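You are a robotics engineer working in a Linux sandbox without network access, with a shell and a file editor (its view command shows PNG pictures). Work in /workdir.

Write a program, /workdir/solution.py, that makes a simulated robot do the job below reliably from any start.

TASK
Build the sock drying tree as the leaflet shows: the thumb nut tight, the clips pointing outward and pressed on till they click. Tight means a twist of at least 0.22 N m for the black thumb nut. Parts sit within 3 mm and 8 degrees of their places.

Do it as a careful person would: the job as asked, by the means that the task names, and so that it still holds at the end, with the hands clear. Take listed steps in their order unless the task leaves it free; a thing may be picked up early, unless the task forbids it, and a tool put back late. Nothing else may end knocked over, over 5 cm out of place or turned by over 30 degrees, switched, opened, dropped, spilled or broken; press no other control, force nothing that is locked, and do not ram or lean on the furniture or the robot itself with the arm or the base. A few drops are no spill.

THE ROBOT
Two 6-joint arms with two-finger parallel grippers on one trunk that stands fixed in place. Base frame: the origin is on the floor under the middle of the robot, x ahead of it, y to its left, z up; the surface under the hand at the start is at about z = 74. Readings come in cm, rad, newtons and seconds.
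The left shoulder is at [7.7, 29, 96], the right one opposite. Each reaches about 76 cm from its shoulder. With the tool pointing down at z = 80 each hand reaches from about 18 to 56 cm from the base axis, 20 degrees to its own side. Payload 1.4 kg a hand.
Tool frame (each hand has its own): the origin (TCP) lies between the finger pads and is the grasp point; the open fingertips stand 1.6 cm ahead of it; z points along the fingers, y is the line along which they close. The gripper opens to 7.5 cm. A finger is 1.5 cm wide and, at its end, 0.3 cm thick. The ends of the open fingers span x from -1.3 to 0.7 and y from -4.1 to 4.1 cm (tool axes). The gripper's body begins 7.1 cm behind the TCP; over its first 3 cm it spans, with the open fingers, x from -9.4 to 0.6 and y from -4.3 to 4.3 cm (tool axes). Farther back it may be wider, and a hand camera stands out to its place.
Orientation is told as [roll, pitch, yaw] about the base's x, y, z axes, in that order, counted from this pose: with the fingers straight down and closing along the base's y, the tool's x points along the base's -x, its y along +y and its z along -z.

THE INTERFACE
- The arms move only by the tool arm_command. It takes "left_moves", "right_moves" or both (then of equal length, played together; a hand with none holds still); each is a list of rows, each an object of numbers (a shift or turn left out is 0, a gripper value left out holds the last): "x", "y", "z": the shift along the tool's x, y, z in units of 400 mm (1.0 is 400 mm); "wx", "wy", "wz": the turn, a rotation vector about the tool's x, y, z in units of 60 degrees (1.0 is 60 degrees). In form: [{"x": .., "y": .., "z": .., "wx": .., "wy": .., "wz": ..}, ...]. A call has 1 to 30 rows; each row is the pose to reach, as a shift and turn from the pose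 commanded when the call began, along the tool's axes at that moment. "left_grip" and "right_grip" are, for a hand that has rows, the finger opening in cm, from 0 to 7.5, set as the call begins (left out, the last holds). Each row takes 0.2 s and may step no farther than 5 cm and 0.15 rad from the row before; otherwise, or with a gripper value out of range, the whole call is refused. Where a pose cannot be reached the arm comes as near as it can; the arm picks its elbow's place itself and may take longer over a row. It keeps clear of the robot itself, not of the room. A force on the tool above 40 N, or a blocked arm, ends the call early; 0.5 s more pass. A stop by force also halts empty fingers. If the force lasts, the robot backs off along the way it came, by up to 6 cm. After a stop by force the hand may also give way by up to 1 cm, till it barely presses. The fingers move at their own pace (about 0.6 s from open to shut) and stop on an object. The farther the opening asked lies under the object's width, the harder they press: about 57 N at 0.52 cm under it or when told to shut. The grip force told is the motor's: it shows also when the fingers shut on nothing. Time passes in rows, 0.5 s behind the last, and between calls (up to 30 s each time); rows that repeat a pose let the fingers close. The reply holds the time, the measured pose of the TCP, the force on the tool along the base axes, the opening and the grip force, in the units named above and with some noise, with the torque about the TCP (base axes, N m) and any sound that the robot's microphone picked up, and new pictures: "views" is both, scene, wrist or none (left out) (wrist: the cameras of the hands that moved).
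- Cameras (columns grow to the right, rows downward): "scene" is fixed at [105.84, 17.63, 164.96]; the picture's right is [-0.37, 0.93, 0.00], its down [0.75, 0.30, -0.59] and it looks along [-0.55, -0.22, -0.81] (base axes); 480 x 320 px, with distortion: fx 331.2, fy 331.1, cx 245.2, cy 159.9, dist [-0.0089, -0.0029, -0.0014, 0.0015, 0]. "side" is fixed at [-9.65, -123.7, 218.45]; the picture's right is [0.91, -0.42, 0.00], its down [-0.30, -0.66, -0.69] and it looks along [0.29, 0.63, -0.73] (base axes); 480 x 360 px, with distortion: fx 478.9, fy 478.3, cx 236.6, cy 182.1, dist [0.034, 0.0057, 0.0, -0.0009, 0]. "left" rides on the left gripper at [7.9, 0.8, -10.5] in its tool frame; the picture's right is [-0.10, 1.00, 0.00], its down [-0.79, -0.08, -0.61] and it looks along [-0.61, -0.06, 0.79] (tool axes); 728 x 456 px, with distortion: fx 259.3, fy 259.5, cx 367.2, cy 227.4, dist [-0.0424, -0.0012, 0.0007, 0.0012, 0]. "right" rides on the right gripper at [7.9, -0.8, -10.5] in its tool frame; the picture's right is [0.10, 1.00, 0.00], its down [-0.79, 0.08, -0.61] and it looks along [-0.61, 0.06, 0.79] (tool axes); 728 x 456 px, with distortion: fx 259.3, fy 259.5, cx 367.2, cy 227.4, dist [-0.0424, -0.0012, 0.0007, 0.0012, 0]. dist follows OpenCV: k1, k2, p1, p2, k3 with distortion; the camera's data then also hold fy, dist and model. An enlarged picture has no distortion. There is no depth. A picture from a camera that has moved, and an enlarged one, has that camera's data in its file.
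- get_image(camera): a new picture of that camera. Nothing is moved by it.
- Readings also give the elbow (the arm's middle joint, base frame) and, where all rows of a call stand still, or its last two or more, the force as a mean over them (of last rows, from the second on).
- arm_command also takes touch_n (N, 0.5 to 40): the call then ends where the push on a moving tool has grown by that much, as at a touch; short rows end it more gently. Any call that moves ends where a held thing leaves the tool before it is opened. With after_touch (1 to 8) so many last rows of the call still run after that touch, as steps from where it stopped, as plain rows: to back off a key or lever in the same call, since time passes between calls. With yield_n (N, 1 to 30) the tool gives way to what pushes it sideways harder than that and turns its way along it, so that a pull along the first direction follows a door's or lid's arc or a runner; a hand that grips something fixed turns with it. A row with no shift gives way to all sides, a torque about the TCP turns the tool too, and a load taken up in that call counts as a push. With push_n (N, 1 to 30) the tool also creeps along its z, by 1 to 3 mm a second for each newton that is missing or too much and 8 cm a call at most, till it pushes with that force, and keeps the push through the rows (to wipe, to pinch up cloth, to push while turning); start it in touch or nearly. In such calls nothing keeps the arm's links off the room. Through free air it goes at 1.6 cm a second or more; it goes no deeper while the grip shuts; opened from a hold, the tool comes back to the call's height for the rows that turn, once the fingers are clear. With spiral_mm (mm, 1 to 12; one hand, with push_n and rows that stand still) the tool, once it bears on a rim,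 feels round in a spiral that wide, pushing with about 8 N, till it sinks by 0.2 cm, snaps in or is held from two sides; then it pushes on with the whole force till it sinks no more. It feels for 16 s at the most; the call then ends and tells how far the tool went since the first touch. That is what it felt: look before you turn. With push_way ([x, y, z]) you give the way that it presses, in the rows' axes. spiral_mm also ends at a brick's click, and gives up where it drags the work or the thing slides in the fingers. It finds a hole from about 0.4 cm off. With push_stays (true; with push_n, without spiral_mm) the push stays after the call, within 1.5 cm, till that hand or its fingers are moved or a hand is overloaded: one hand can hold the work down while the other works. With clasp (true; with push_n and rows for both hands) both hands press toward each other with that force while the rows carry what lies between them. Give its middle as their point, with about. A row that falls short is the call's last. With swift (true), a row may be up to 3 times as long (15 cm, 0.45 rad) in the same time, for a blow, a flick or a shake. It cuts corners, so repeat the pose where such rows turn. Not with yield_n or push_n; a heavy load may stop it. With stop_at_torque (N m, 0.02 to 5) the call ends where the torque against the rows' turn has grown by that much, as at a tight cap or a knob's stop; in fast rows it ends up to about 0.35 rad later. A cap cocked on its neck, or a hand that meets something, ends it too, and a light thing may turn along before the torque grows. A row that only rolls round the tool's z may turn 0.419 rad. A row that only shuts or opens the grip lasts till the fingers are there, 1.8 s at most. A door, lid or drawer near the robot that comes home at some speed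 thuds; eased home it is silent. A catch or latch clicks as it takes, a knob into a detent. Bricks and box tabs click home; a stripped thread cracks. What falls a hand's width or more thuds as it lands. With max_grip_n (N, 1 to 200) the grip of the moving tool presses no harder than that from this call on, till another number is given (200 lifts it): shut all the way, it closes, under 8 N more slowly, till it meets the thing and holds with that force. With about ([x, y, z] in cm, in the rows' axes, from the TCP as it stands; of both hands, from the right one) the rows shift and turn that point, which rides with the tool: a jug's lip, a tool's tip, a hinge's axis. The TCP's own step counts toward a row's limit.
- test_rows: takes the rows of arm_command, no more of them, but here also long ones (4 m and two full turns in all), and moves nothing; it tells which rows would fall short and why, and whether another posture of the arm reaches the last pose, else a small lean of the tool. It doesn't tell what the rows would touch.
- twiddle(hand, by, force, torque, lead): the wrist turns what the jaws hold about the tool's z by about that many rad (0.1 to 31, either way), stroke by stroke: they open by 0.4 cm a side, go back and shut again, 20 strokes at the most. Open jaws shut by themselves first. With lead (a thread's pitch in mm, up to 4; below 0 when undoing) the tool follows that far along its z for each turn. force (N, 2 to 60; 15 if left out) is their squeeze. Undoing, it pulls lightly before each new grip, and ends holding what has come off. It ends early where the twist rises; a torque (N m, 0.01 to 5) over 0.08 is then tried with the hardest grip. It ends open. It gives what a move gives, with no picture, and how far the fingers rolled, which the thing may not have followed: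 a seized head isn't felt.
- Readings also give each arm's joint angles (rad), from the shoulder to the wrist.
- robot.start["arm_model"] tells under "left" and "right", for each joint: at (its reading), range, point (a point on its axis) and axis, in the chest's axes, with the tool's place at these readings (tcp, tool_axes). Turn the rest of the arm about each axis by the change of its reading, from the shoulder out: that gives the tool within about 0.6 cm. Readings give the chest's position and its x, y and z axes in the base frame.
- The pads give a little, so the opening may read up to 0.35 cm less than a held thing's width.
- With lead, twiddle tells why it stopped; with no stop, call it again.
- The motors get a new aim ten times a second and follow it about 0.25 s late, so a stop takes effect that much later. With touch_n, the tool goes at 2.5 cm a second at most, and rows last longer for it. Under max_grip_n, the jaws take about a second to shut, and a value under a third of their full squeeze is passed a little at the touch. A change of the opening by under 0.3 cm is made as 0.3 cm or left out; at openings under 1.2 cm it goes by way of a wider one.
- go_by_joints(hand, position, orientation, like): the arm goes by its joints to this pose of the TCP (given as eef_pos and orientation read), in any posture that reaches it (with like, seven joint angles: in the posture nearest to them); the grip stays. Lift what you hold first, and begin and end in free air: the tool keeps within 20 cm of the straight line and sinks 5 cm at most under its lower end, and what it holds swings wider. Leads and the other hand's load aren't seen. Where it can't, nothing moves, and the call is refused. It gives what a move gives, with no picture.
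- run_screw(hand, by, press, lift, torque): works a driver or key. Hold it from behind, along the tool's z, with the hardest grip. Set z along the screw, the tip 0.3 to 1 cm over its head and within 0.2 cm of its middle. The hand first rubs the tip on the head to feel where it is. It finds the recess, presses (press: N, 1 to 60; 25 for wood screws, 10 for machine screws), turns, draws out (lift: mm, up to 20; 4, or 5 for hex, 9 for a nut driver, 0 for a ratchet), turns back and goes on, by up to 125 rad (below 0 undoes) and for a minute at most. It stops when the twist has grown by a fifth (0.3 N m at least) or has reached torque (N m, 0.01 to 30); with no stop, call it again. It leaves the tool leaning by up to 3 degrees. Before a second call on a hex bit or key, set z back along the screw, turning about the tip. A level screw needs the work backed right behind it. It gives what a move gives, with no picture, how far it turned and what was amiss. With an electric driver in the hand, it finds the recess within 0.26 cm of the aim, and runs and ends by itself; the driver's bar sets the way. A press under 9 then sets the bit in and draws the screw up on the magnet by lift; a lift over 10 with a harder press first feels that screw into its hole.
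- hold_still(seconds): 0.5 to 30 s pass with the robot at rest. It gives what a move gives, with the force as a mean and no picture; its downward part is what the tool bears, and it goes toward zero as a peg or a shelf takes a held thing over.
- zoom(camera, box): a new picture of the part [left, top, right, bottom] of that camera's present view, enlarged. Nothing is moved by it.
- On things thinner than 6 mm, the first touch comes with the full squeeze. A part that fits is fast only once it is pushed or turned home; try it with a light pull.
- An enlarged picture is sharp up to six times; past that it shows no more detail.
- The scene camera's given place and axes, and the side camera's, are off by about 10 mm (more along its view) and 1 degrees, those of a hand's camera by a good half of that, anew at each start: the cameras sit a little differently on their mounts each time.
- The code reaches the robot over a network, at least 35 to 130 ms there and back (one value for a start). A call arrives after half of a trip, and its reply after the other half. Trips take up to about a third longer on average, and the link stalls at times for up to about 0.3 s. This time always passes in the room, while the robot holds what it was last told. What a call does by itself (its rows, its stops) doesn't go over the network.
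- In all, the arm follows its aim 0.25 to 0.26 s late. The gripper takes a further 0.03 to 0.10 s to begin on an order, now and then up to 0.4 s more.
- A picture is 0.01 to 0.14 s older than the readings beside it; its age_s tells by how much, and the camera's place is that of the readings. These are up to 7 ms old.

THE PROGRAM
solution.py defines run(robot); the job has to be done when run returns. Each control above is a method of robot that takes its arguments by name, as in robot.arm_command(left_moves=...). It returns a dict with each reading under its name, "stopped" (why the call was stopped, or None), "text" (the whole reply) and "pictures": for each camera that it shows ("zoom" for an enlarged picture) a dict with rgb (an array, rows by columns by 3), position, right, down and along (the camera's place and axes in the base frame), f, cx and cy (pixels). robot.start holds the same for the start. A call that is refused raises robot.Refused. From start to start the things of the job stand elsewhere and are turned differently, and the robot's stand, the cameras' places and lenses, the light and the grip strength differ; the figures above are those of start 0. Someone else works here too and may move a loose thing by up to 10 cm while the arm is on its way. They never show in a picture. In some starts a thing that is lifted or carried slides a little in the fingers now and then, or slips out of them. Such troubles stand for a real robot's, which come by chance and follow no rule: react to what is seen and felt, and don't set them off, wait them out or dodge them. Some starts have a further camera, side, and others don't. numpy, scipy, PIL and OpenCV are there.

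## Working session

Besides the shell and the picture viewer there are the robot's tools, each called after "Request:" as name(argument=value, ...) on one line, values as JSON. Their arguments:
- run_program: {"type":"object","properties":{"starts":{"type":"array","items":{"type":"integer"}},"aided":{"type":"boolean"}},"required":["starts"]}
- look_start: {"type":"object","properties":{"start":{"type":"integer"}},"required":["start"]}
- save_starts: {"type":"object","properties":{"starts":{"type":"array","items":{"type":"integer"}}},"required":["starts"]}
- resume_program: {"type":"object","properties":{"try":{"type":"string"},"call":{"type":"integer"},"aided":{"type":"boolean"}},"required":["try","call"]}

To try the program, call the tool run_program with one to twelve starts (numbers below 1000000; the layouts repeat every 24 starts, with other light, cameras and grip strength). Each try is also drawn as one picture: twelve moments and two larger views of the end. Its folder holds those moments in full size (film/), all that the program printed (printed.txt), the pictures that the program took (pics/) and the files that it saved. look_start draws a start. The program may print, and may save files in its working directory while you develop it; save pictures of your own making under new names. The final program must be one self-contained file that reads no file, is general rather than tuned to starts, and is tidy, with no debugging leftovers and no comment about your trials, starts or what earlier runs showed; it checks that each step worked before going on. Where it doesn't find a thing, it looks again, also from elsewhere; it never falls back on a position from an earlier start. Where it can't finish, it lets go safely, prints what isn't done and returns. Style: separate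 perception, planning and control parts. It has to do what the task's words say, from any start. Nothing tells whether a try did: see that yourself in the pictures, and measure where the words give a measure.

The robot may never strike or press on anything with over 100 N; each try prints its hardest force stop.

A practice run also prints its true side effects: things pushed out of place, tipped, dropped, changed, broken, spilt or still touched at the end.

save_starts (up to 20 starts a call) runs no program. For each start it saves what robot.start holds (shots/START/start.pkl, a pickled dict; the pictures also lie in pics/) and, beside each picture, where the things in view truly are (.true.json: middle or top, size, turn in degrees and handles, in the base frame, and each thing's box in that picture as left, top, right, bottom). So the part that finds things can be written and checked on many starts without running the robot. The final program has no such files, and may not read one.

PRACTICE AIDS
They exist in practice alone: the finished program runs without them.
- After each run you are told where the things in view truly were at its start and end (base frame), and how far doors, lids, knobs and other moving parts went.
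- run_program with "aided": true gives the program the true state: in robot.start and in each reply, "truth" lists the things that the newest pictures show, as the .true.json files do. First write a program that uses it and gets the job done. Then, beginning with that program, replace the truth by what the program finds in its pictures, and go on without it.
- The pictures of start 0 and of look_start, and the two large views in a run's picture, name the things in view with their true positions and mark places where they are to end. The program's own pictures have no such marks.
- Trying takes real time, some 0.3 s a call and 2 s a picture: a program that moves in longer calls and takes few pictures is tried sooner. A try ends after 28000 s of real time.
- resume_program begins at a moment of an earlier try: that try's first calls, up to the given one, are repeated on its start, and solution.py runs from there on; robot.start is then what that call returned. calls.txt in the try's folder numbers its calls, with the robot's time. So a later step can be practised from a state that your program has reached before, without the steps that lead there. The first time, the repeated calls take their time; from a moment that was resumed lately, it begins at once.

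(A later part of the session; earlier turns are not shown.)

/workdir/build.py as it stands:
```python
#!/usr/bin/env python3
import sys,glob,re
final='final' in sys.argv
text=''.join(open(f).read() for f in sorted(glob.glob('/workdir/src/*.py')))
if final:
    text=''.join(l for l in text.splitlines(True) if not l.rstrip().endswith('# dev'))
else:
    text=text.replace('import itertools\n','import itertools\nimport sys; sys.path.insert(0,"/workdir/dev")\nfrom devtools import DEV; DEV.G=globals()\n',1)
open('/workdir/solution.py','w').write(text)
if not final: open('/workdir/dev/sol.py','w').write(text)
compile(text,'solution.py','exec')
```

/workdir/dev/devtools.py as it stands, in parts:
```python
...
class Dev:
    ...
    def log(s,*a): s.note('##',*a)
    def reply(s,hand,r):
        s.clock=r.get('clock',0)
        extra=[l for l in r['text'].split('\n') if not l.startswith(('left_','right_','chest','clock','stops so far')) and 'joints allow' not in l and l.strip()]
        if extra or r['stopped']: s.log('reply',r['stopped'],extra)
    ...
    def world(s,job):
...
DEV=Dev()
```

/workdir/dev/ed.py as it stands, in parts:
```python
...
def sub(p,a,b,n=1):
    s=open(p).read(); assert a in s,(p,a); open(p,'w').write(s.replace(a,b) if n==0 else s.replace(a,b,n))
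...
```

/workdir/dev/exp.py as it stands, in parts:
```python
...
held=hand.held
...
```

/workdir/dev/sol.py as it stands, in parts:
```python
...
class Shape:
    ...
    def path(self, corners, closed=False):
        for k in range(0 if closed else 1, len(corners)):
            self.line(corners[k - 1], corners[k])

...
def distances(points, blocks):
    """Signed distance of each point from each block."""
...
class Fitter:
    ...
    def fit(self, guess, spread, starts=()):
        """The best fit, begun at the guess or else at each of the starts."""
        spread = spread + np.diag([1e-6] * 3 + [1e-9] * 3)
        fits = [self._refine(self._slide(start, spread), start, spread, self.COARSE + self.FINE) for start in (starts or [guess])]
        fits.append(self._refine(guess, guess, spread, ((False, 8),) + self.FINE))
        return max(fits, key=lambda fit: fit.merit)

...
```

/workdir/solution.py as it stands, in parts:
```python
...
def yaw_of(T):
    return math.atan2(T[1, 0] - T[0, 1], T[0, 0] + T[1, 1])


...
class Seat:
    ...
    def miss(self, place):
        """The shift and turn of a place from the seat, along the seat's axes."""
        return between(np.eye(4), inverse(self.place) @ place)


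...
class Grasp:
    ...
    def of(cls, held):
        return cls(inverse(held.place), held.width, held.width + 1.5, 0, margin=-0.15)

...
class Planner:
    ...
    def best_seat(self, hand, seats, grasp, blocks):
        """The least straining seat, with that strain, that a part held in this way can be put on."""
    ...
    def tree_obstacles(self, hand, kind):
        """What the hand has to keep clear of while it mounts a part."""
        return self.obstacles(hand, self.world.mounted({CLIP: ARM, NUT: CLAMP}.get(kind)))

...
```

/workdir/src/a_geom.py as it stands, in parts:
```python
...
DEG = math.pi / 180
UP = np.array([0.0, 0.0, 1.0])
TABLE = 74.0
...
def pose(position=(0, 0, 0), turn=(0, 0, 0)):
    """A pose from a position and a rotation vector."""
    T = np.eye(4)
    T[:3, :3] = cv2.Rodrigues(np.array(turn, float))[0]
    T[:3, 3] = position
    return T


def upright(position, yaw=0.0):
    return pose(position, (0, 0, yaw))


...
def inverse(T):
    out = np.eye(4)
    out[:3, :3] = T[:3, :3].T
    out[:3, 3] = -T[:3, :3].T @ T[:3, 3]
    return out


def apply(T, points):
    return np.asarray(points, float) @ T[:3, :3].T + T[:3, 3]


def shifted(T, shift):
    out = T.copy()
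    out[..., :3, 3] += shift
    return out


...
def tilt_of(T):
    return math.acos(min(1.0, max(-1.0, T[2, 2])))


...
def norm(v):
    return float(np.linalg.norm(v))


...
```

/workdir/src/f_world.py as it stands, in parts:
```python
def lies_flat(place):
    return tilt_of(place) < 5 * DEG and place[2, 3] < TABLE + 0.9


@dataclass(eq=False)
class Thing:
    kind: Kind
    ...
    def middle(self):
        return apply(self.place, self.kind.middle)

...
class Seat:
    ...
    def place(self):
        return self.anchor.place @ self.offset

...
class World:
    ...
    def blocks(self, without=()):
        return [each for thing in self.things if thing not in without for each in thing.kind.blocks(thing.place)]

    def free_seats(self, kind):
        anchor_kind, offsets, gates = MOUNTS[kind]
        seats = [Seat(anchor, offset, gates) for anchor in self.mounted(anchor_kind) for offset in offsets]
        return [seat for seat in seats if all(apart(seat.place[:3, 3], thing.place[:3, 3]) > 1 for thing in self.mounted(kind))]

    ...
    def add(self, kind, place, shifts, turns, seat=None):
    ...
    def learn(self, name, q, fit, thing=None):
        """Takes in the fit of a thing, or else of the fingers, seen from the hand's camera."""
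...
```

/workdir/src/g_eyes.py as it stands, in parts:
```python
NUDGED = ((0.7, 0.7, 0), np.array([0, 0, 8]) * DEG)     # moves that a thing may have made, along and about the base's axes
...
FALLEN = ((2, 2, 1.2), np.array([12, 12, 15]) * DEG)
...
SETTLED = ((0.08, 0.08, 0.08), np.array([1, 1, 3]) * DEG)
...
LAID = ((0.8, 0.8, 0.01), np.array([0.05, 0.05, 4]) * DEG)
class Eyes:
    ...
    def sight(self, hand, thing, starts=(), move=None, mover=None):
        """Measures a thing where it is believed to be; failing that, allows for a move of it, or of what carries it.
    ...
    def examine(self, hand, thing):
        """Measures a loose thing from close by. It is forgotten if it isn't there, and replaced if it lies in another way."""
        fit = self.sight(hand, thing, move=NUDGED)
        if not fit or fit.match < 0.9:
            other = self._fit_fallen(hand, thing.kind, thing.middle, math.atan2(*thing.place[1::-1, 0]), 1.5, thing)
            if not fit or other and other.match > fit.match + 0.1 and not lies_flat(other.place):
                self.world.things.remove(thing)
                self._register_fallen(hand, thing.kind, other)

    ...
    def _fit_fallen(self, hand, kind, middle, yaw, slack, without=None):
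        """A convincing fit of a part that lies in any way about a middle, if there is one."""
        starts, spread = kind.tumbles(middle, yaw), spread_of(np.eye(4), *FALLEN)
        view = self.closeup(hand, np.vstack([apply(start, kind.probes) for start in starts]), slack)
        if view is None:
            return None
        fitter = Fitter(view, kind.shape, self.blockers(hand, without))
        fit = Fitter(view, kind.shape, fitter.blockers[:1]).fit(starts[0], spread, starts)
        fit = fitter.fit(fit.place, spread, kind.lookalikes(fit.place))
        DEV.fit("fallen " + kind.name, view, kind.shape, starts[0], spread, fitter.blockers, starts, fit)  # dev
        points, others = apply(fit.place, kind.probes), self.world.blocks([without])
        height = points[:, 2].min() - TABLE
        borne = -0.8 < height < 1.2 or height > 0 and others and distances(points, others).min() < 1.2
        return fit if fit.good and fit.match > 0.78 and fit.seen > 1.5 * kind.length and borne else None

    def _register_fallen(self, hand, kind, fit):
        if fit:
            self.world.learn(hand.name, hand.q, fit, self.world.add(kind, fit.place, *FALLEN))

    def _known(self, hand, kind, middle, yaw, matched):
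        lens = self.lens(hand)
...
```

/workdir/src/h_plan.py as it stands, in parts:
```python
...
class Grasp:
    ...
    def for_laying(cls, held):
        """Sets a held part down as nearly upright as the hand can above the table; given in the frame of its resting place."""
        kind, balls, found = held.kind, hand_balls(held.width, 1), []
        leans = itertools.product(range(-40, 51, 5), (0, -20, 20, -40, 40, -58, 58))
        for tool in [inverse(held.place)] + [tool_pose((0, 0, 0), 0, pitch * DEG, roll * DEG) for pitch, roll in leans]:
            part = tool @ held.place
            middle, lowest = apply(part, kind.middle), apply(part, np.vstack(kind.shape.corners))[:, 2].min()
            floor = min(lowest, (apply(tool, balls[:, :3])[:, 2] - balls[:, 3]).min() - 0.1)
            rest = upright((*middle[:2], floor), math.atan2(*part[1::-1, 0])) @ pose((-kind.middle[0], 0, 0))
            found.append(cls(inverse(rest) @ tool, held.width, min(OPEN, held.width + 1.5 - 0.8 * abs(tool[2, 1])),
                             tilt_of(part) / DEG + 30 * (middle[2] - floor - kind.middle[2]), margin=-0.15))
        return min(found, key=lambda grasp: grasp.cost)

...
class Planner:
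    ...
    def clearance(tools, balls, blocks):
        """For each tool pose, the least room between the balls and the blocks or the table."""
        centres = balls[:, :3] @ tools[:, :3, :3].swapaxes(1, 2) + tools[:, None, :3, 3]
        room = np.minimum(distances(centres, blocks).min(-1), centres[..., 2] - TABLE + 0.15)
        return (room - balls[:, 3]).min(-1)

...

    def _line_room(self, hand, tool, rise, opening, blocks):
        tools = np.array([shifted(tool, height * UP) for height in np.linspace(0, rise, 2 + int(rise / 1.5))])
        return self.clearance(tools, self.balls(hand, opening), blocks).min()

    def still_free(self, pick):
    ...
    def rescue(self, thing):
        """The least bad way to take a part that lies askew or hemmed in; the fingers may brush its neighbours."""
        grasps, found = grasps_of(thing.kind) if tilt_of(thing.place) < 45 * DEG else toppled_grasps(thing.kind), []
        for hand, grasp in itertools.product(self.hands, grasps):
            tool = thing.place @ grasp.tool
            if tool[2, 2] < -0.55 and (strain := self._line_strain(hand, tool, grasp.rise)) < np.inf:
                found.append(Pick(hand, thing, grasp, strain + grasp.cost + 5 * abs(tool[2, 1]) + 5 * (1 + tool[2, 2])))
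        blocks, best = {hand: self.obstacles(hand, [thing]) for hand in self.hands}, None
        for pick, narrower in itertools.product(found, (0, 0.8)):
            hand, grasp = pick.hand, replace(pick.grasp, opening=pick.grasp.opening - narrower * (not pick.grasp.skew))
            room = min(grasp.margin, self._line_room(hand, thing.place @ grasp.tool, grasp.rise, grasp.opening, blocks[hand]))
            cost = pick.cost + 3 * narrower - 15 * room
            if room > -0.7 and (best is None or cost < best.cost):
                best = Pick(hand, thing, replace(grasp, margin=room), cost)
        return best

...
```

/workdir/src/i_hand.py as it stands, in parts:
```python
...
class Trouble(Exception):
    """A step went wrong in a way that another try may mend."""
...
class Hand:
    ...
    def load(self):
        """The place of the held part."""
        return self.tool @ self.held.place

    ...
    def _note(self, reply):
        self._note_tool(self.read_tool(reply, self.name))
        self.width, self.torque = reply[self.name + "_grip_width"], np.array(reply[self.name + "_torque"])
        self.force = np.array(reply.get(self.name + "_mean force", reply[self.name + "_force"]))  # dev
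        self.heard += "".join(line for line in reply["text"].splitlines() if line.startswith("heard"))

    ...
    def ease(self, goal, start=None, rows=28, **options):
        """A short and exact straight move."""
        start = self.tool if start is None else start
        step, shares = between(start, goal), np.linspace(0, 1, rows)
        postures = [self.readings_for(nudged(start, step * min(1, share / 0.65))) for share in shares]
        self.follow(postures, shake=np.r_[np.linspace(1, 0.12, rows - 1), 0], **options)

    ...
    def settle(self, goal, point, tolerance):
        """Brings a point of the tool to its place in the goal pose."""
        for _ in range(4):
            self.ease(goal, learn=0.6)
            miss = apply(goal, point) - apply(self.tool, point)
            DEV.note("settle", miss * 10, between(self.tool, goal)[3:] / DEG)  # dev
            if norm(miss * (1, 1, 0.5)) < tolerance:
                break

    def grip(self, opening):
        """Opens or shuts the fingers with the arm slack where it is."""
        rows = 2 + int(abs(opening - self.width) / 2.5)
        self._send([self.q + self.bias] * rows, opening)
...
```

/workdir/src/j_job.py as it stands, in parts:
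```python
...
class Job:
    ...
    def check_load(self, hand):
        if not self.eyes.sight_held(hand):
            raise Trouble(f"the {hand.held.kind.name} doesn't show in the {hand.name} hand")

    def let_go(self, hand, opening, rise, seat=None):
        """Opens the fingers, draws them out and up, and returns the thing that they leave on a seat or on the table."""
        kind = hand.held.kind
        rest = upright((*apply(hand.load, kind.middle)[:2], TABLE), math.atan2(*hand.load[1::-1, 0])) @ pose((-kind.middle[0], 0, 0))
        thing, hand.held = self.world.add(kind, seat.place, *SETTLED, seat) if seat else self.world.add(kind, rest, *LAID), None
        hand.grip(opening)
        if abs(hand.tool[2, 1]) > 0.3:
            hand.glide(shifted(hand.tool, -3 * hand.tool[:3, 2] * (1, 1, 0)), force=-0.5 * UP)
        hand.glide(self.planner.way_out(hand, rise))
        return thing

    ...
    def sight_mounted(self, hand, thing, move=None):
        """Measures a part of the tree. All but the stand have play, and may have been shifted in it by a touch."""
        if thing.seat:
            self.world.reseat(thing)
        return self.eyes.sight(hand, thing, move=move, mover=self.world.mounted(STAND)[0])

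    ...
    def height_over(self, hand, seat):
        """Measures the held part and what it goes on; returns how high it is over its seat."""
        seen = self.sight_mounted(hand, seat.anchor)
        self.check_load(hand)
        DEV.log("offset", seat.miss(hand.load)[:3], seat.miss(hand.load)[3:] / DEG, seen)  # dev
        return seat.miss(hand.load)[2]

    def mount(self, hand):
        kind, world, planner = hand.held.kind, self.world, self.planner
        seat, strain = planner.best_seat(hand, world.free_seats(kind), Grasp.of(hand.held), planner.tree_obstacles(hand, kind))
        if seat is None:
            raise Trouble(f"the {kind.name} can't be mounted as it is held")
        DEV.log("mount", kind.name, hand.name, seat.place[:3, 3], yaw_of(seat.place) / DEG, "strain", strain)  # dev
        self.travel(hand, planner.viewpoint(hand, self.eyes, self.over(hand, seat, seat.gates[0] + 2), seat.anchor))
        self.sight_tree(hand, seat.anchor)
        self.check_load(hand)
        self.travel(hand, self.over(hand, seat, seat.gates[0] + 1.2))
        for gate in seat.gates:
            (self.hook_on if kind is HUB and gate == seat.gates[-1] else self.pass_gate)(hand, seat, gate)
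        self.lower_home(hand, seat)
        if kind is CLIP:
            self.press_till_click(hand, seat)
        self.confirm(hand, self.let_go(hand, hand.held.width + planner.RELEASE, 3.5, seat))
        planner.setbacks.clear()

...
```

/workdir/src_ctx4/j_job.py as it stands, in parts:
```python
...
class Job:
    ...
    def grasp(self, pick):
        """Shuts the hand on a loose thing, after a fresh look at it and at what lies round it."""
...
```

```bash
cd /workdir && cat dev/ed.py && python3 - <<'E'
import sys; sys.path.insert(0,'dev')
from ed import sub
sub('src/g_eyes.py','''        fit = self.sight(hand, thing, move=NUDGED)
        if not fit or fit.match < 0.9:
            other = self._fit_fallen(hand, thing.kind, thing.middle, math.atan2(*thing.place[1::-1, 0]), 1.5, thing)
            if not fit or other and other.match > fit.match + 0.1 and not lies_flat(other.place):
''','''        fit = self.sight(hand, thing, move=FALLEN if thing.askew else NUDGED)
        if not fit or fit.match < (0.8 if thing.askew else 0.9):
            other = self._fit_fallen(hand, thing.kind, thing.middle, math.atan2(*thing.place[1::-1, 0]), 1.5, thing)
            if not fit or other and other.match > fit.match + 0.1 and not self.world.must_lie_flat(thing.kind, other.place, thing):
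''')
sub('src/g_eyes.py','''        points, others = apply(fit.place, kind.probes), self.world.blocks([without])
        height = points[:, 2].min() - TABLE
        borne = -0.8 < height < 1.2 or height > 0 and others and distances(points, others).min() < 1.2
''','''        height = apply(fit.place, kind.probes)[:, 2].min() - TABLE
        borne = -0.8 < height < 1.2 or height > 0 and self.world.props(kind, fit.place, without)
''')
sub('src/g_eyes.py','''        if fit:
            self.world.learn(hand.name, hand.q, fit, self.world.add(kind, fit.place, *FALLEN))
''','''        if fit and self.world.must_lie_flat(kind, fit.place):
            self.world.learn(hand.name, hand.q, fit, self.world.add(kind, laid_flat(kind, fit.place), *LAID))
        elif fit:
            self.world.learn(hand.name, hand.q, fit, self.world.add(kind, fit.place, *FALLEN))
''')
sub('src/f_world.py','''    def free_seats(self, kind):''','''    def props(self, kind, place, without=None):
        """Whether another thing is near enough to bear a part at this place."""
        others = self.blocks([without])
        return bool(others) and distances(apply(place, kind.probes), others).min() < 1.2

    def must_lie_flat(self, kind, place, without=None):
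        """A part that seems a little tilted lies flat all the same unless something props it."""
        return lies_flat(place) or tilt_of(place) < 20 * DEG and not self.props(kind, place, without)

    def free_seats(self, kind):''')
sub('src/f_world.py','''@dataclass(eq=False)
class Thing:''','''def laid_flat(kind, place, floor=TABLE):
    """The upright place on a floor with the same heading, and with the part's middle over the same spot."""
    return upright((*apply(place, kind.middle)[:2], floor), math.atan2(*place[1::-1, 0])) @ pose((-kind.middle[0], 0, 0))


@dataclass(eq=False)
class Thing:''')
sub('src/h_plan.py','''            rest = upright((*middle[:2], floor), math.atan2(*part[1::-1, 0])) @ pose((-kind.middle[0], 0, 0))
            found.append(cls(inverse(rest) @ tool,''','''            found.append(cls(inverse(laid_flat(kind, part, floor)) @ tool,''')
sub('src/j_job.py','''        kind = hand.held.kind
        rest = upright((*apply(hand.load, kind.middle)[:2], TABLE), math.atan2(*hand.load[1::-1, 0])) @ pose((-kind.middle[0], 0, 0))
        thing, hand.held = self.world.add(kind, seat.place, *SETTLED, seat) if seat else self.world.add(kind, rest, *LAID), None
''','''        kind, world = hand.held.kind, self.world
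        thing = world.add(kind, seat.place, *SETTLED, seat) if seat else world.add(kind, laid_flat(kind, hand.load), *LAID)
        hand.held = None
''')
sub('src/h_plan.py','''    def _line_room(self, hand, tool, rise, opening, blocks):
        tools = np.array([shifted(tool, height * UP) for height in np.linspace(0, rise, 2 + int(rise / 1.5))])
        return self.clearance(tools, self.balls(hand, opening), blocks).min()
''','''    def _line_room(self, hand, tool, rise, opening, blocks, fingers=True):
        tools = np.array([shifted(tool, height * UP) for height in np.linspace(0, rise, 2 + int(rise / 1.5))])
        balls = self.balls(hand, opening)
        return self.clearance(tools, balls if fingers else balls[balls[:, 3] > 0], blocks).min()
''')
sub('src/h_plan.py','''            room = min(grasp.margin, self._line_room(hand, thing.place @ grasp.tool, grasp.rise, grasp.opening, blocks[hand]))
            cost = pick.cost + 3 * narrower - 15 * room
            if room > -0.7 and (best is None or cost < best.cost):
''','''            line_room = partial(self._line_room, hand, thing.place @ grasp.tool, grasp.rise, grasp.opening, blocks[hand])
            room = min(grasp.margin, line_room())
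            cost = pick.cost + 3 * narrower - 15 * room
            if room > -0.7 and (best is None or cost < best.cost) and line_room(fingers=False) > grasp.margin:
''')
sub('src/i_hand.py','''        self.width, self.torque = reply[self.name + "_grip_width"], np.array(reply[self.name + "_torque"])
        self.force = np.array(reply.get(self.name + "_mean force", reply[self.name + "_force"]))  # dev
''','''        self.width = reply[self.name + "_grip_width"]
        self.force, self.torque = np.array(reply[self.name + "_force"]), np.array(reply[self.name + "_torque"])
''')
sub('src/i_hand.py','''        for _ in range(4):
            self.ease(goal, learn=0.6)
''','''        bias = self.bias.copy()
        for _ in range(4):
            self.ease(goal, learn=0.6)
''')
sub('src/i_hand.py','''            if norm(miss * (1, 1, 0.5)) < tolerance:
                break
''','''            if norm(miss * (1, 1, 0.5)) < tolerance:
                break
            if norm(miss) > 0.4 and norm(self.force) > 8:
                self.bias = bias
                raise Trouble(f"the {self.name} hand has met something")
''')
E
cat src/a_geom.py; head -12 src/f_world.py
```

```text
import os; os.chdir('/workdir')
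def sub(p,a,b,n=1):
    s=open(p).read(); assert a in s,(p,a); open(p,'w').write(s.replace(a,b) if n==0 else s.replace(a,b,n))
def cut(p,a,b,new):
    s=open(p).read(); i=s.index(a); j=s.index(b,i+1) if b else len(s); open(p,'w').write(s[:i]+new+s[j:])
"""Builds the sock drying tree: drip collar, hub, six arms, clamp collar, thumb nut, six clips.

Lengths are in cm, angles in rad, poses are 4 x 4 matrices in the base frame.
"""
import itertools
import math
from dataclasses import dataclass, replace
from functools import cached_property, lru_cache, partial

import cv2
import numpy as np
from scipy.ndimage import gaussian_filter1d, uniform_filter1d
from scipy.sparse.csgraph import dijkstra
from scipy.spatial import ConvexHull
from scipy.spatial.transform import Rotation

# ======================================================================================
# Geometry
# ======================================================================================

DEG = math.pi / 180
UP = np.array([0.0, 0.0, 1.0])
TABLE = 74.0
FINGERS_DOWN = np.diag([-1.0, 1.0, -1.0, 1.0])


def pose(position=(0, 0, 0), turn=(0, 0, 0)):
    """A pose from a position and a rotation vector."""
    T = np.eye(4)
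    T[:3, :3] = cv2.Rodrigues(np.array(turn, float))[0]
    T[:3, 3] = position
    return T


def upright(position, yaw=0.0):
    return pose(position, (0, 0, yaw))


def tool_pose(position, yaw=0.0, pitch=0.0, roll=0.0):
    """The fingers point down, and with a positive pitch also along the heading `yaw`."""
    return upright(position, yaw) @ pose(turn=(roll, 0, 0)) @ pose(turn=(0, -pitch, 0)) @ FINGERS_DOWN


def inverse(T):
    out = np.eye(4)
    out[:3, :3] = T[:3, :3].T
    out[:3, 3] = -T[:3, :3].T @ T[:3, 3]
    return out


def apply(T, points):
    return np.asarray(points, float) @ T[:3, :3].T + T[:3, 3]


def shifted(T, shift):
    out = T.copy()
    out[..., :3, 3] += shift
    return out


def turn_of(T):
    return Rotation.from_matrix(T[:3, :3]).as_rotvec()


def between(A, B):
    """Shift and turn, along the parent's axes, that lead from pose A to pose B."""
    return np.r_[B[:3, 3] - A[:3, 3], turn_of(B[:3, :3] @ A[:3, :3].T)]


def nudged(T, step):
    """The pose after a shift and a turn about its own origin, along the parent's axes."""
    out = pose(T[:3, 3] + step[:3], step[3:])
    out[:3, :3] = out[:3, :3] @ T[:3, :3]
    return out


def turned_about(T, point, turn):
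    """The pose after a turn, along the parent's axes, about a point given in its own frame."""
    out = nudged(T, np.r_[0, 0, 0, turn])
    return shifted(out, apply(T, point) - apply(out, point))


def lever(arm):
    """Maps the shift and turn of a rigid body at one point to those at a point so far away."""
    return np.block([[np.eye(3), np.cross(np.eye(3), arm).T], [np.zeros((3, 3)), np.eye(3)]])


def spread_of(T, shifts, turns):
    """Covariance of a pose whose standard deviations are given along the axes of T."""
    axes = np.kron(np.eye(2), T[:3, :3])
    return axes @ np.diag(np.r_[shifts, turns] ** 2) @ axes.T


def yaw_of(T):
    return math.atan2(T[1, 0] - T[0, 1], T[0, 0] + T[1, 1])


def tilt_of(T):
    return math.acos(min(1.0, max(-1.0, T[2, 2])))


def wrap(angle, period=2 * math.pi):
    return (angle + period / 2) % period - period / 2


def heading(angle):
    return np.array([math.cos(angle), math.sin(angle), 0.0])


def norm(v):
    return float(np.linalg.norm(v))


def apart(a, b):
    """Level distance of two points."""
    return math.hypot(a[0] - b[0], a[1] - b[1])


def lies_flat(place):
    return tilt_of(place) < 5 * DEG and place[2, 3] < TABLE + 0.9


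def laid_flat(kind, place, floor=TABLE):
    """The upright place on a floor with the same heading, and with the part's middle over the same spot."""
    return upright((*apply(place, kind.middle)[:2], floor), math.atan2(*place[1::-1, 0])) @ pose((-kind.middle[0], 0, 0))


@dataclass(eq=False)
class Thing:
    kind: Kind
```

```bash
cd /workdir && cat > dev/cfg.py <<'E'
RESUME='/workdir/dev/resume.pkl'
STOP=None
TROUBLES=12
E
python3 - <<'E'
import sys; sys.path.insert(0,'dev')
from ed import sub
sub('src/j_job.py','''        seen = self.sight_mounted(hand, seat.anchor)
        self.check_load(hand)
        DEV.log("offset", seat.miss(hand.load)[:3], seat.miss(hand.load)[3:] / DEG, seen)  # dev''','''        self.sight_mounted(hand, seat.anchor)
        self.check_load(hand)
        DEV.log("offset", seat.miss(hand.load)[:3], seat.miss(hand.load)[3:] / DEG)  # dev''')
sub('src/j_job.py','''        seat, strain = planner.best_seat(hand, world.free_seats(kind), Grasp.of(hand.held), planner.tree_obstacles(hand, kind))''','''        seat = planner.best_seat(hand, world.free_seats(kind), Grasp.of(hand.held), planner.tree_obstacles(hand, kind))[0]''')
sub('src/j_job.py',''', yaw_of(seat.place) / DEG, "strain", strain)  # dev''',''', yaw_of(seat.place) / DEG)  # dev''')
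E
./build.py final && python3 - <<'E'
import ast,re,collections
src=open('/workdir/solution.py').read(); t=ast.parse(src)
words=collections.Counter(re.findall(r'[A-Za-z_]\w*',src))
names=set()
for n in ast.walk(t):
    if isinstance(n,(ast.FunctionDef,ast.ClassDef)): names.add(n.name)
    if isinstance(n,ast.Name) and isinstance(n.ctx,ast.Store): names.add(n.id)
    if isinstance(n,ast.Attribute) and isinstance(n.ctx,ast.Store): names.add(n.attr)
    if isinstance(n,ast.alias): names.add(n.asname or n.name)
print([n for n in names if words[n]<2])
for f in ast.walk(t):
    if isinstance(f,ast.FunctionDef):
        st={n.id for n in ast.walk(f) if isinstance(n,ast.Name) and isinstance(n.ctx,ast.Store)}|{a.arg for a in f.args.args}
        ld={n.id for n in ast.walk(f) if isinstance(n,ast.Name) and isinstance(n.ctx,ast.Load)}
        u=st-ld-{'_','self','cls'}
        if u: print(f.name,u)
print(max(map(len,src.splitlines())),sum(len(l)>140 for l in src.splitlines()),len(src.splitlines()))
E
./build.py; grep -n strain dev/ev.py; time (seq 0 23 | xargs -P2 -n12 python3 dev/fake.py 2>&1 | cut -c1-160 | tail -30)
```

```text
['run']
patches {'count'}
picks {'kind'}
148 9 2481
0 mounted 17 picks 24 staged ['arm', 'arm', 'clip', 'arm', 'arm', 'clip', 'clip'] maxcost 7.7 cpu 18 []
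12 mounted 17 picks 23 staged ['arm', 'arm', 'clip', 'clip', 'arm', 'arm'] maxcost 6.8 cpu 28 []
1 mounted 17 picks 23 staged ['clip', 'thum', 'arm', 'arm', 'arm', 'clip'] maxcost 13.7 cpu 19 []
13 mounted 17 picks 24 staged ['clip', 'clip', 'arm', 'drip', 'arm', 'arm', 'clip'] maxcost 8.9 cpu 19 []
2 mounted 17 picks 21 staged ['arm', 'arm', 'clip', 'clip'] maxcost 3.1 cpu 18 []
14 mounted 17 picks 26 staged ['clip', 'arm', 'clip', 'arm', 'drip', 'arm', 'arm', 'clip', 'clip'] maxcost 8.6 cpu 22 []
3 mounted 17 picks 22 staged ['clip', 'clip', 'arm', 'clip', 'clip'] maxcost 11.7 cpu 22 []
15 mounted 17 picks 24 staged ['clip', 'arm', 'clip', 'arm', 'clam', 'clip', 'clip'] maxcost 12.1 cpu 20 []
4 mounted 17 picks 25 staged ['clip', 'clip', 'arm', 'clip', 'arm', 'arm', 'thum', 'clip'] maxcost 6.4 cpu 22 []
16 mounted 17 picks 23 staged ['clip', 'arm', 'clip', 'thum', 'clam', 'clip'] maxcost 11.9 cpu 19 []
5 mounted 17 picks 25 staged ['hub', 'arm', 'arm', 'drip', 'arm', 'arm', 'clip', 'clip'] maxcost 11.1 cpu 21 []
17 mounted 17 picks 22 staged ['arm', 'arm', 'arm', 'clip', 'clip'] maxcost 4.5 cpu 21 []
6 mounted 17 picks 22 staged ['clip', 'clip', 'clip', 'clip', 'arm'] maxcost 6.5 cpu 19 []
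18 mounted 17 picks 23 staged ['arm', 'arm', 'arm', 'arm', 'thum', 'clip'] maxcost 7.9 cpu 20 []
7 mounted 17 picks 25 staged ['arm', 'clip', 'thum', 'clip', 'clip', 'arm', 'arm', 'clip'] maxcost 8.9 cpu 21 []
19 mounted 17 picks 26 staged ['arm', 'arm', 'arm', 'arm', 'drip', 'arm', 'clam', 'clip', 'clip'] maxcost 9.1 cpu 24 []
8 mounted 17 picks 22 staged ['arm', 'arm', 'clip', 'arm', 'clip'] maxcost 6.1 cpu 18 []
20 mounted 17 picks 21 staged ['clip', 'arm', 'arm', 'clip'] maxcost 13.6 cpu 14 []
9 mounted 17 picks 23 staged ['arm', 'arm', 'arm', 'arm', 'clip', 'clip'] maxcost 4.6 cpu 22 []
21 mounted 17 picks 23 staged ['clip', 'clip', 'clip', 'clip', 'clip', 'clam'] maxcost 7.6 cpu 25 []
10 mounted 17 picks 23 staged ['clam', 'arm', 'arm', 'arm', 'arm', 'clip'] maxcost 9.2 cpu 23 []
22 mounted 17 picks 26 staged ['arm', 'clip', 'clip', 'clip', 'arm', 'arm', 'arm', 'thum', 'clip'] maxcost 15.2 cpu 23 []
11 mounted 17 picks 22 staged ['clip', 'arm', 'clip', 'arm', 'clip'] maxcost 10.2 cpu 21 []
23 mounted 17 picks 24 staged ['arm', 'clip', 'arm', 'clip', 'arm', 'clip', 'clip'] maxcost 9.1 cpu 22 []
real	4m30.286s
user	8m11.185s
sys	0m10.079s
```

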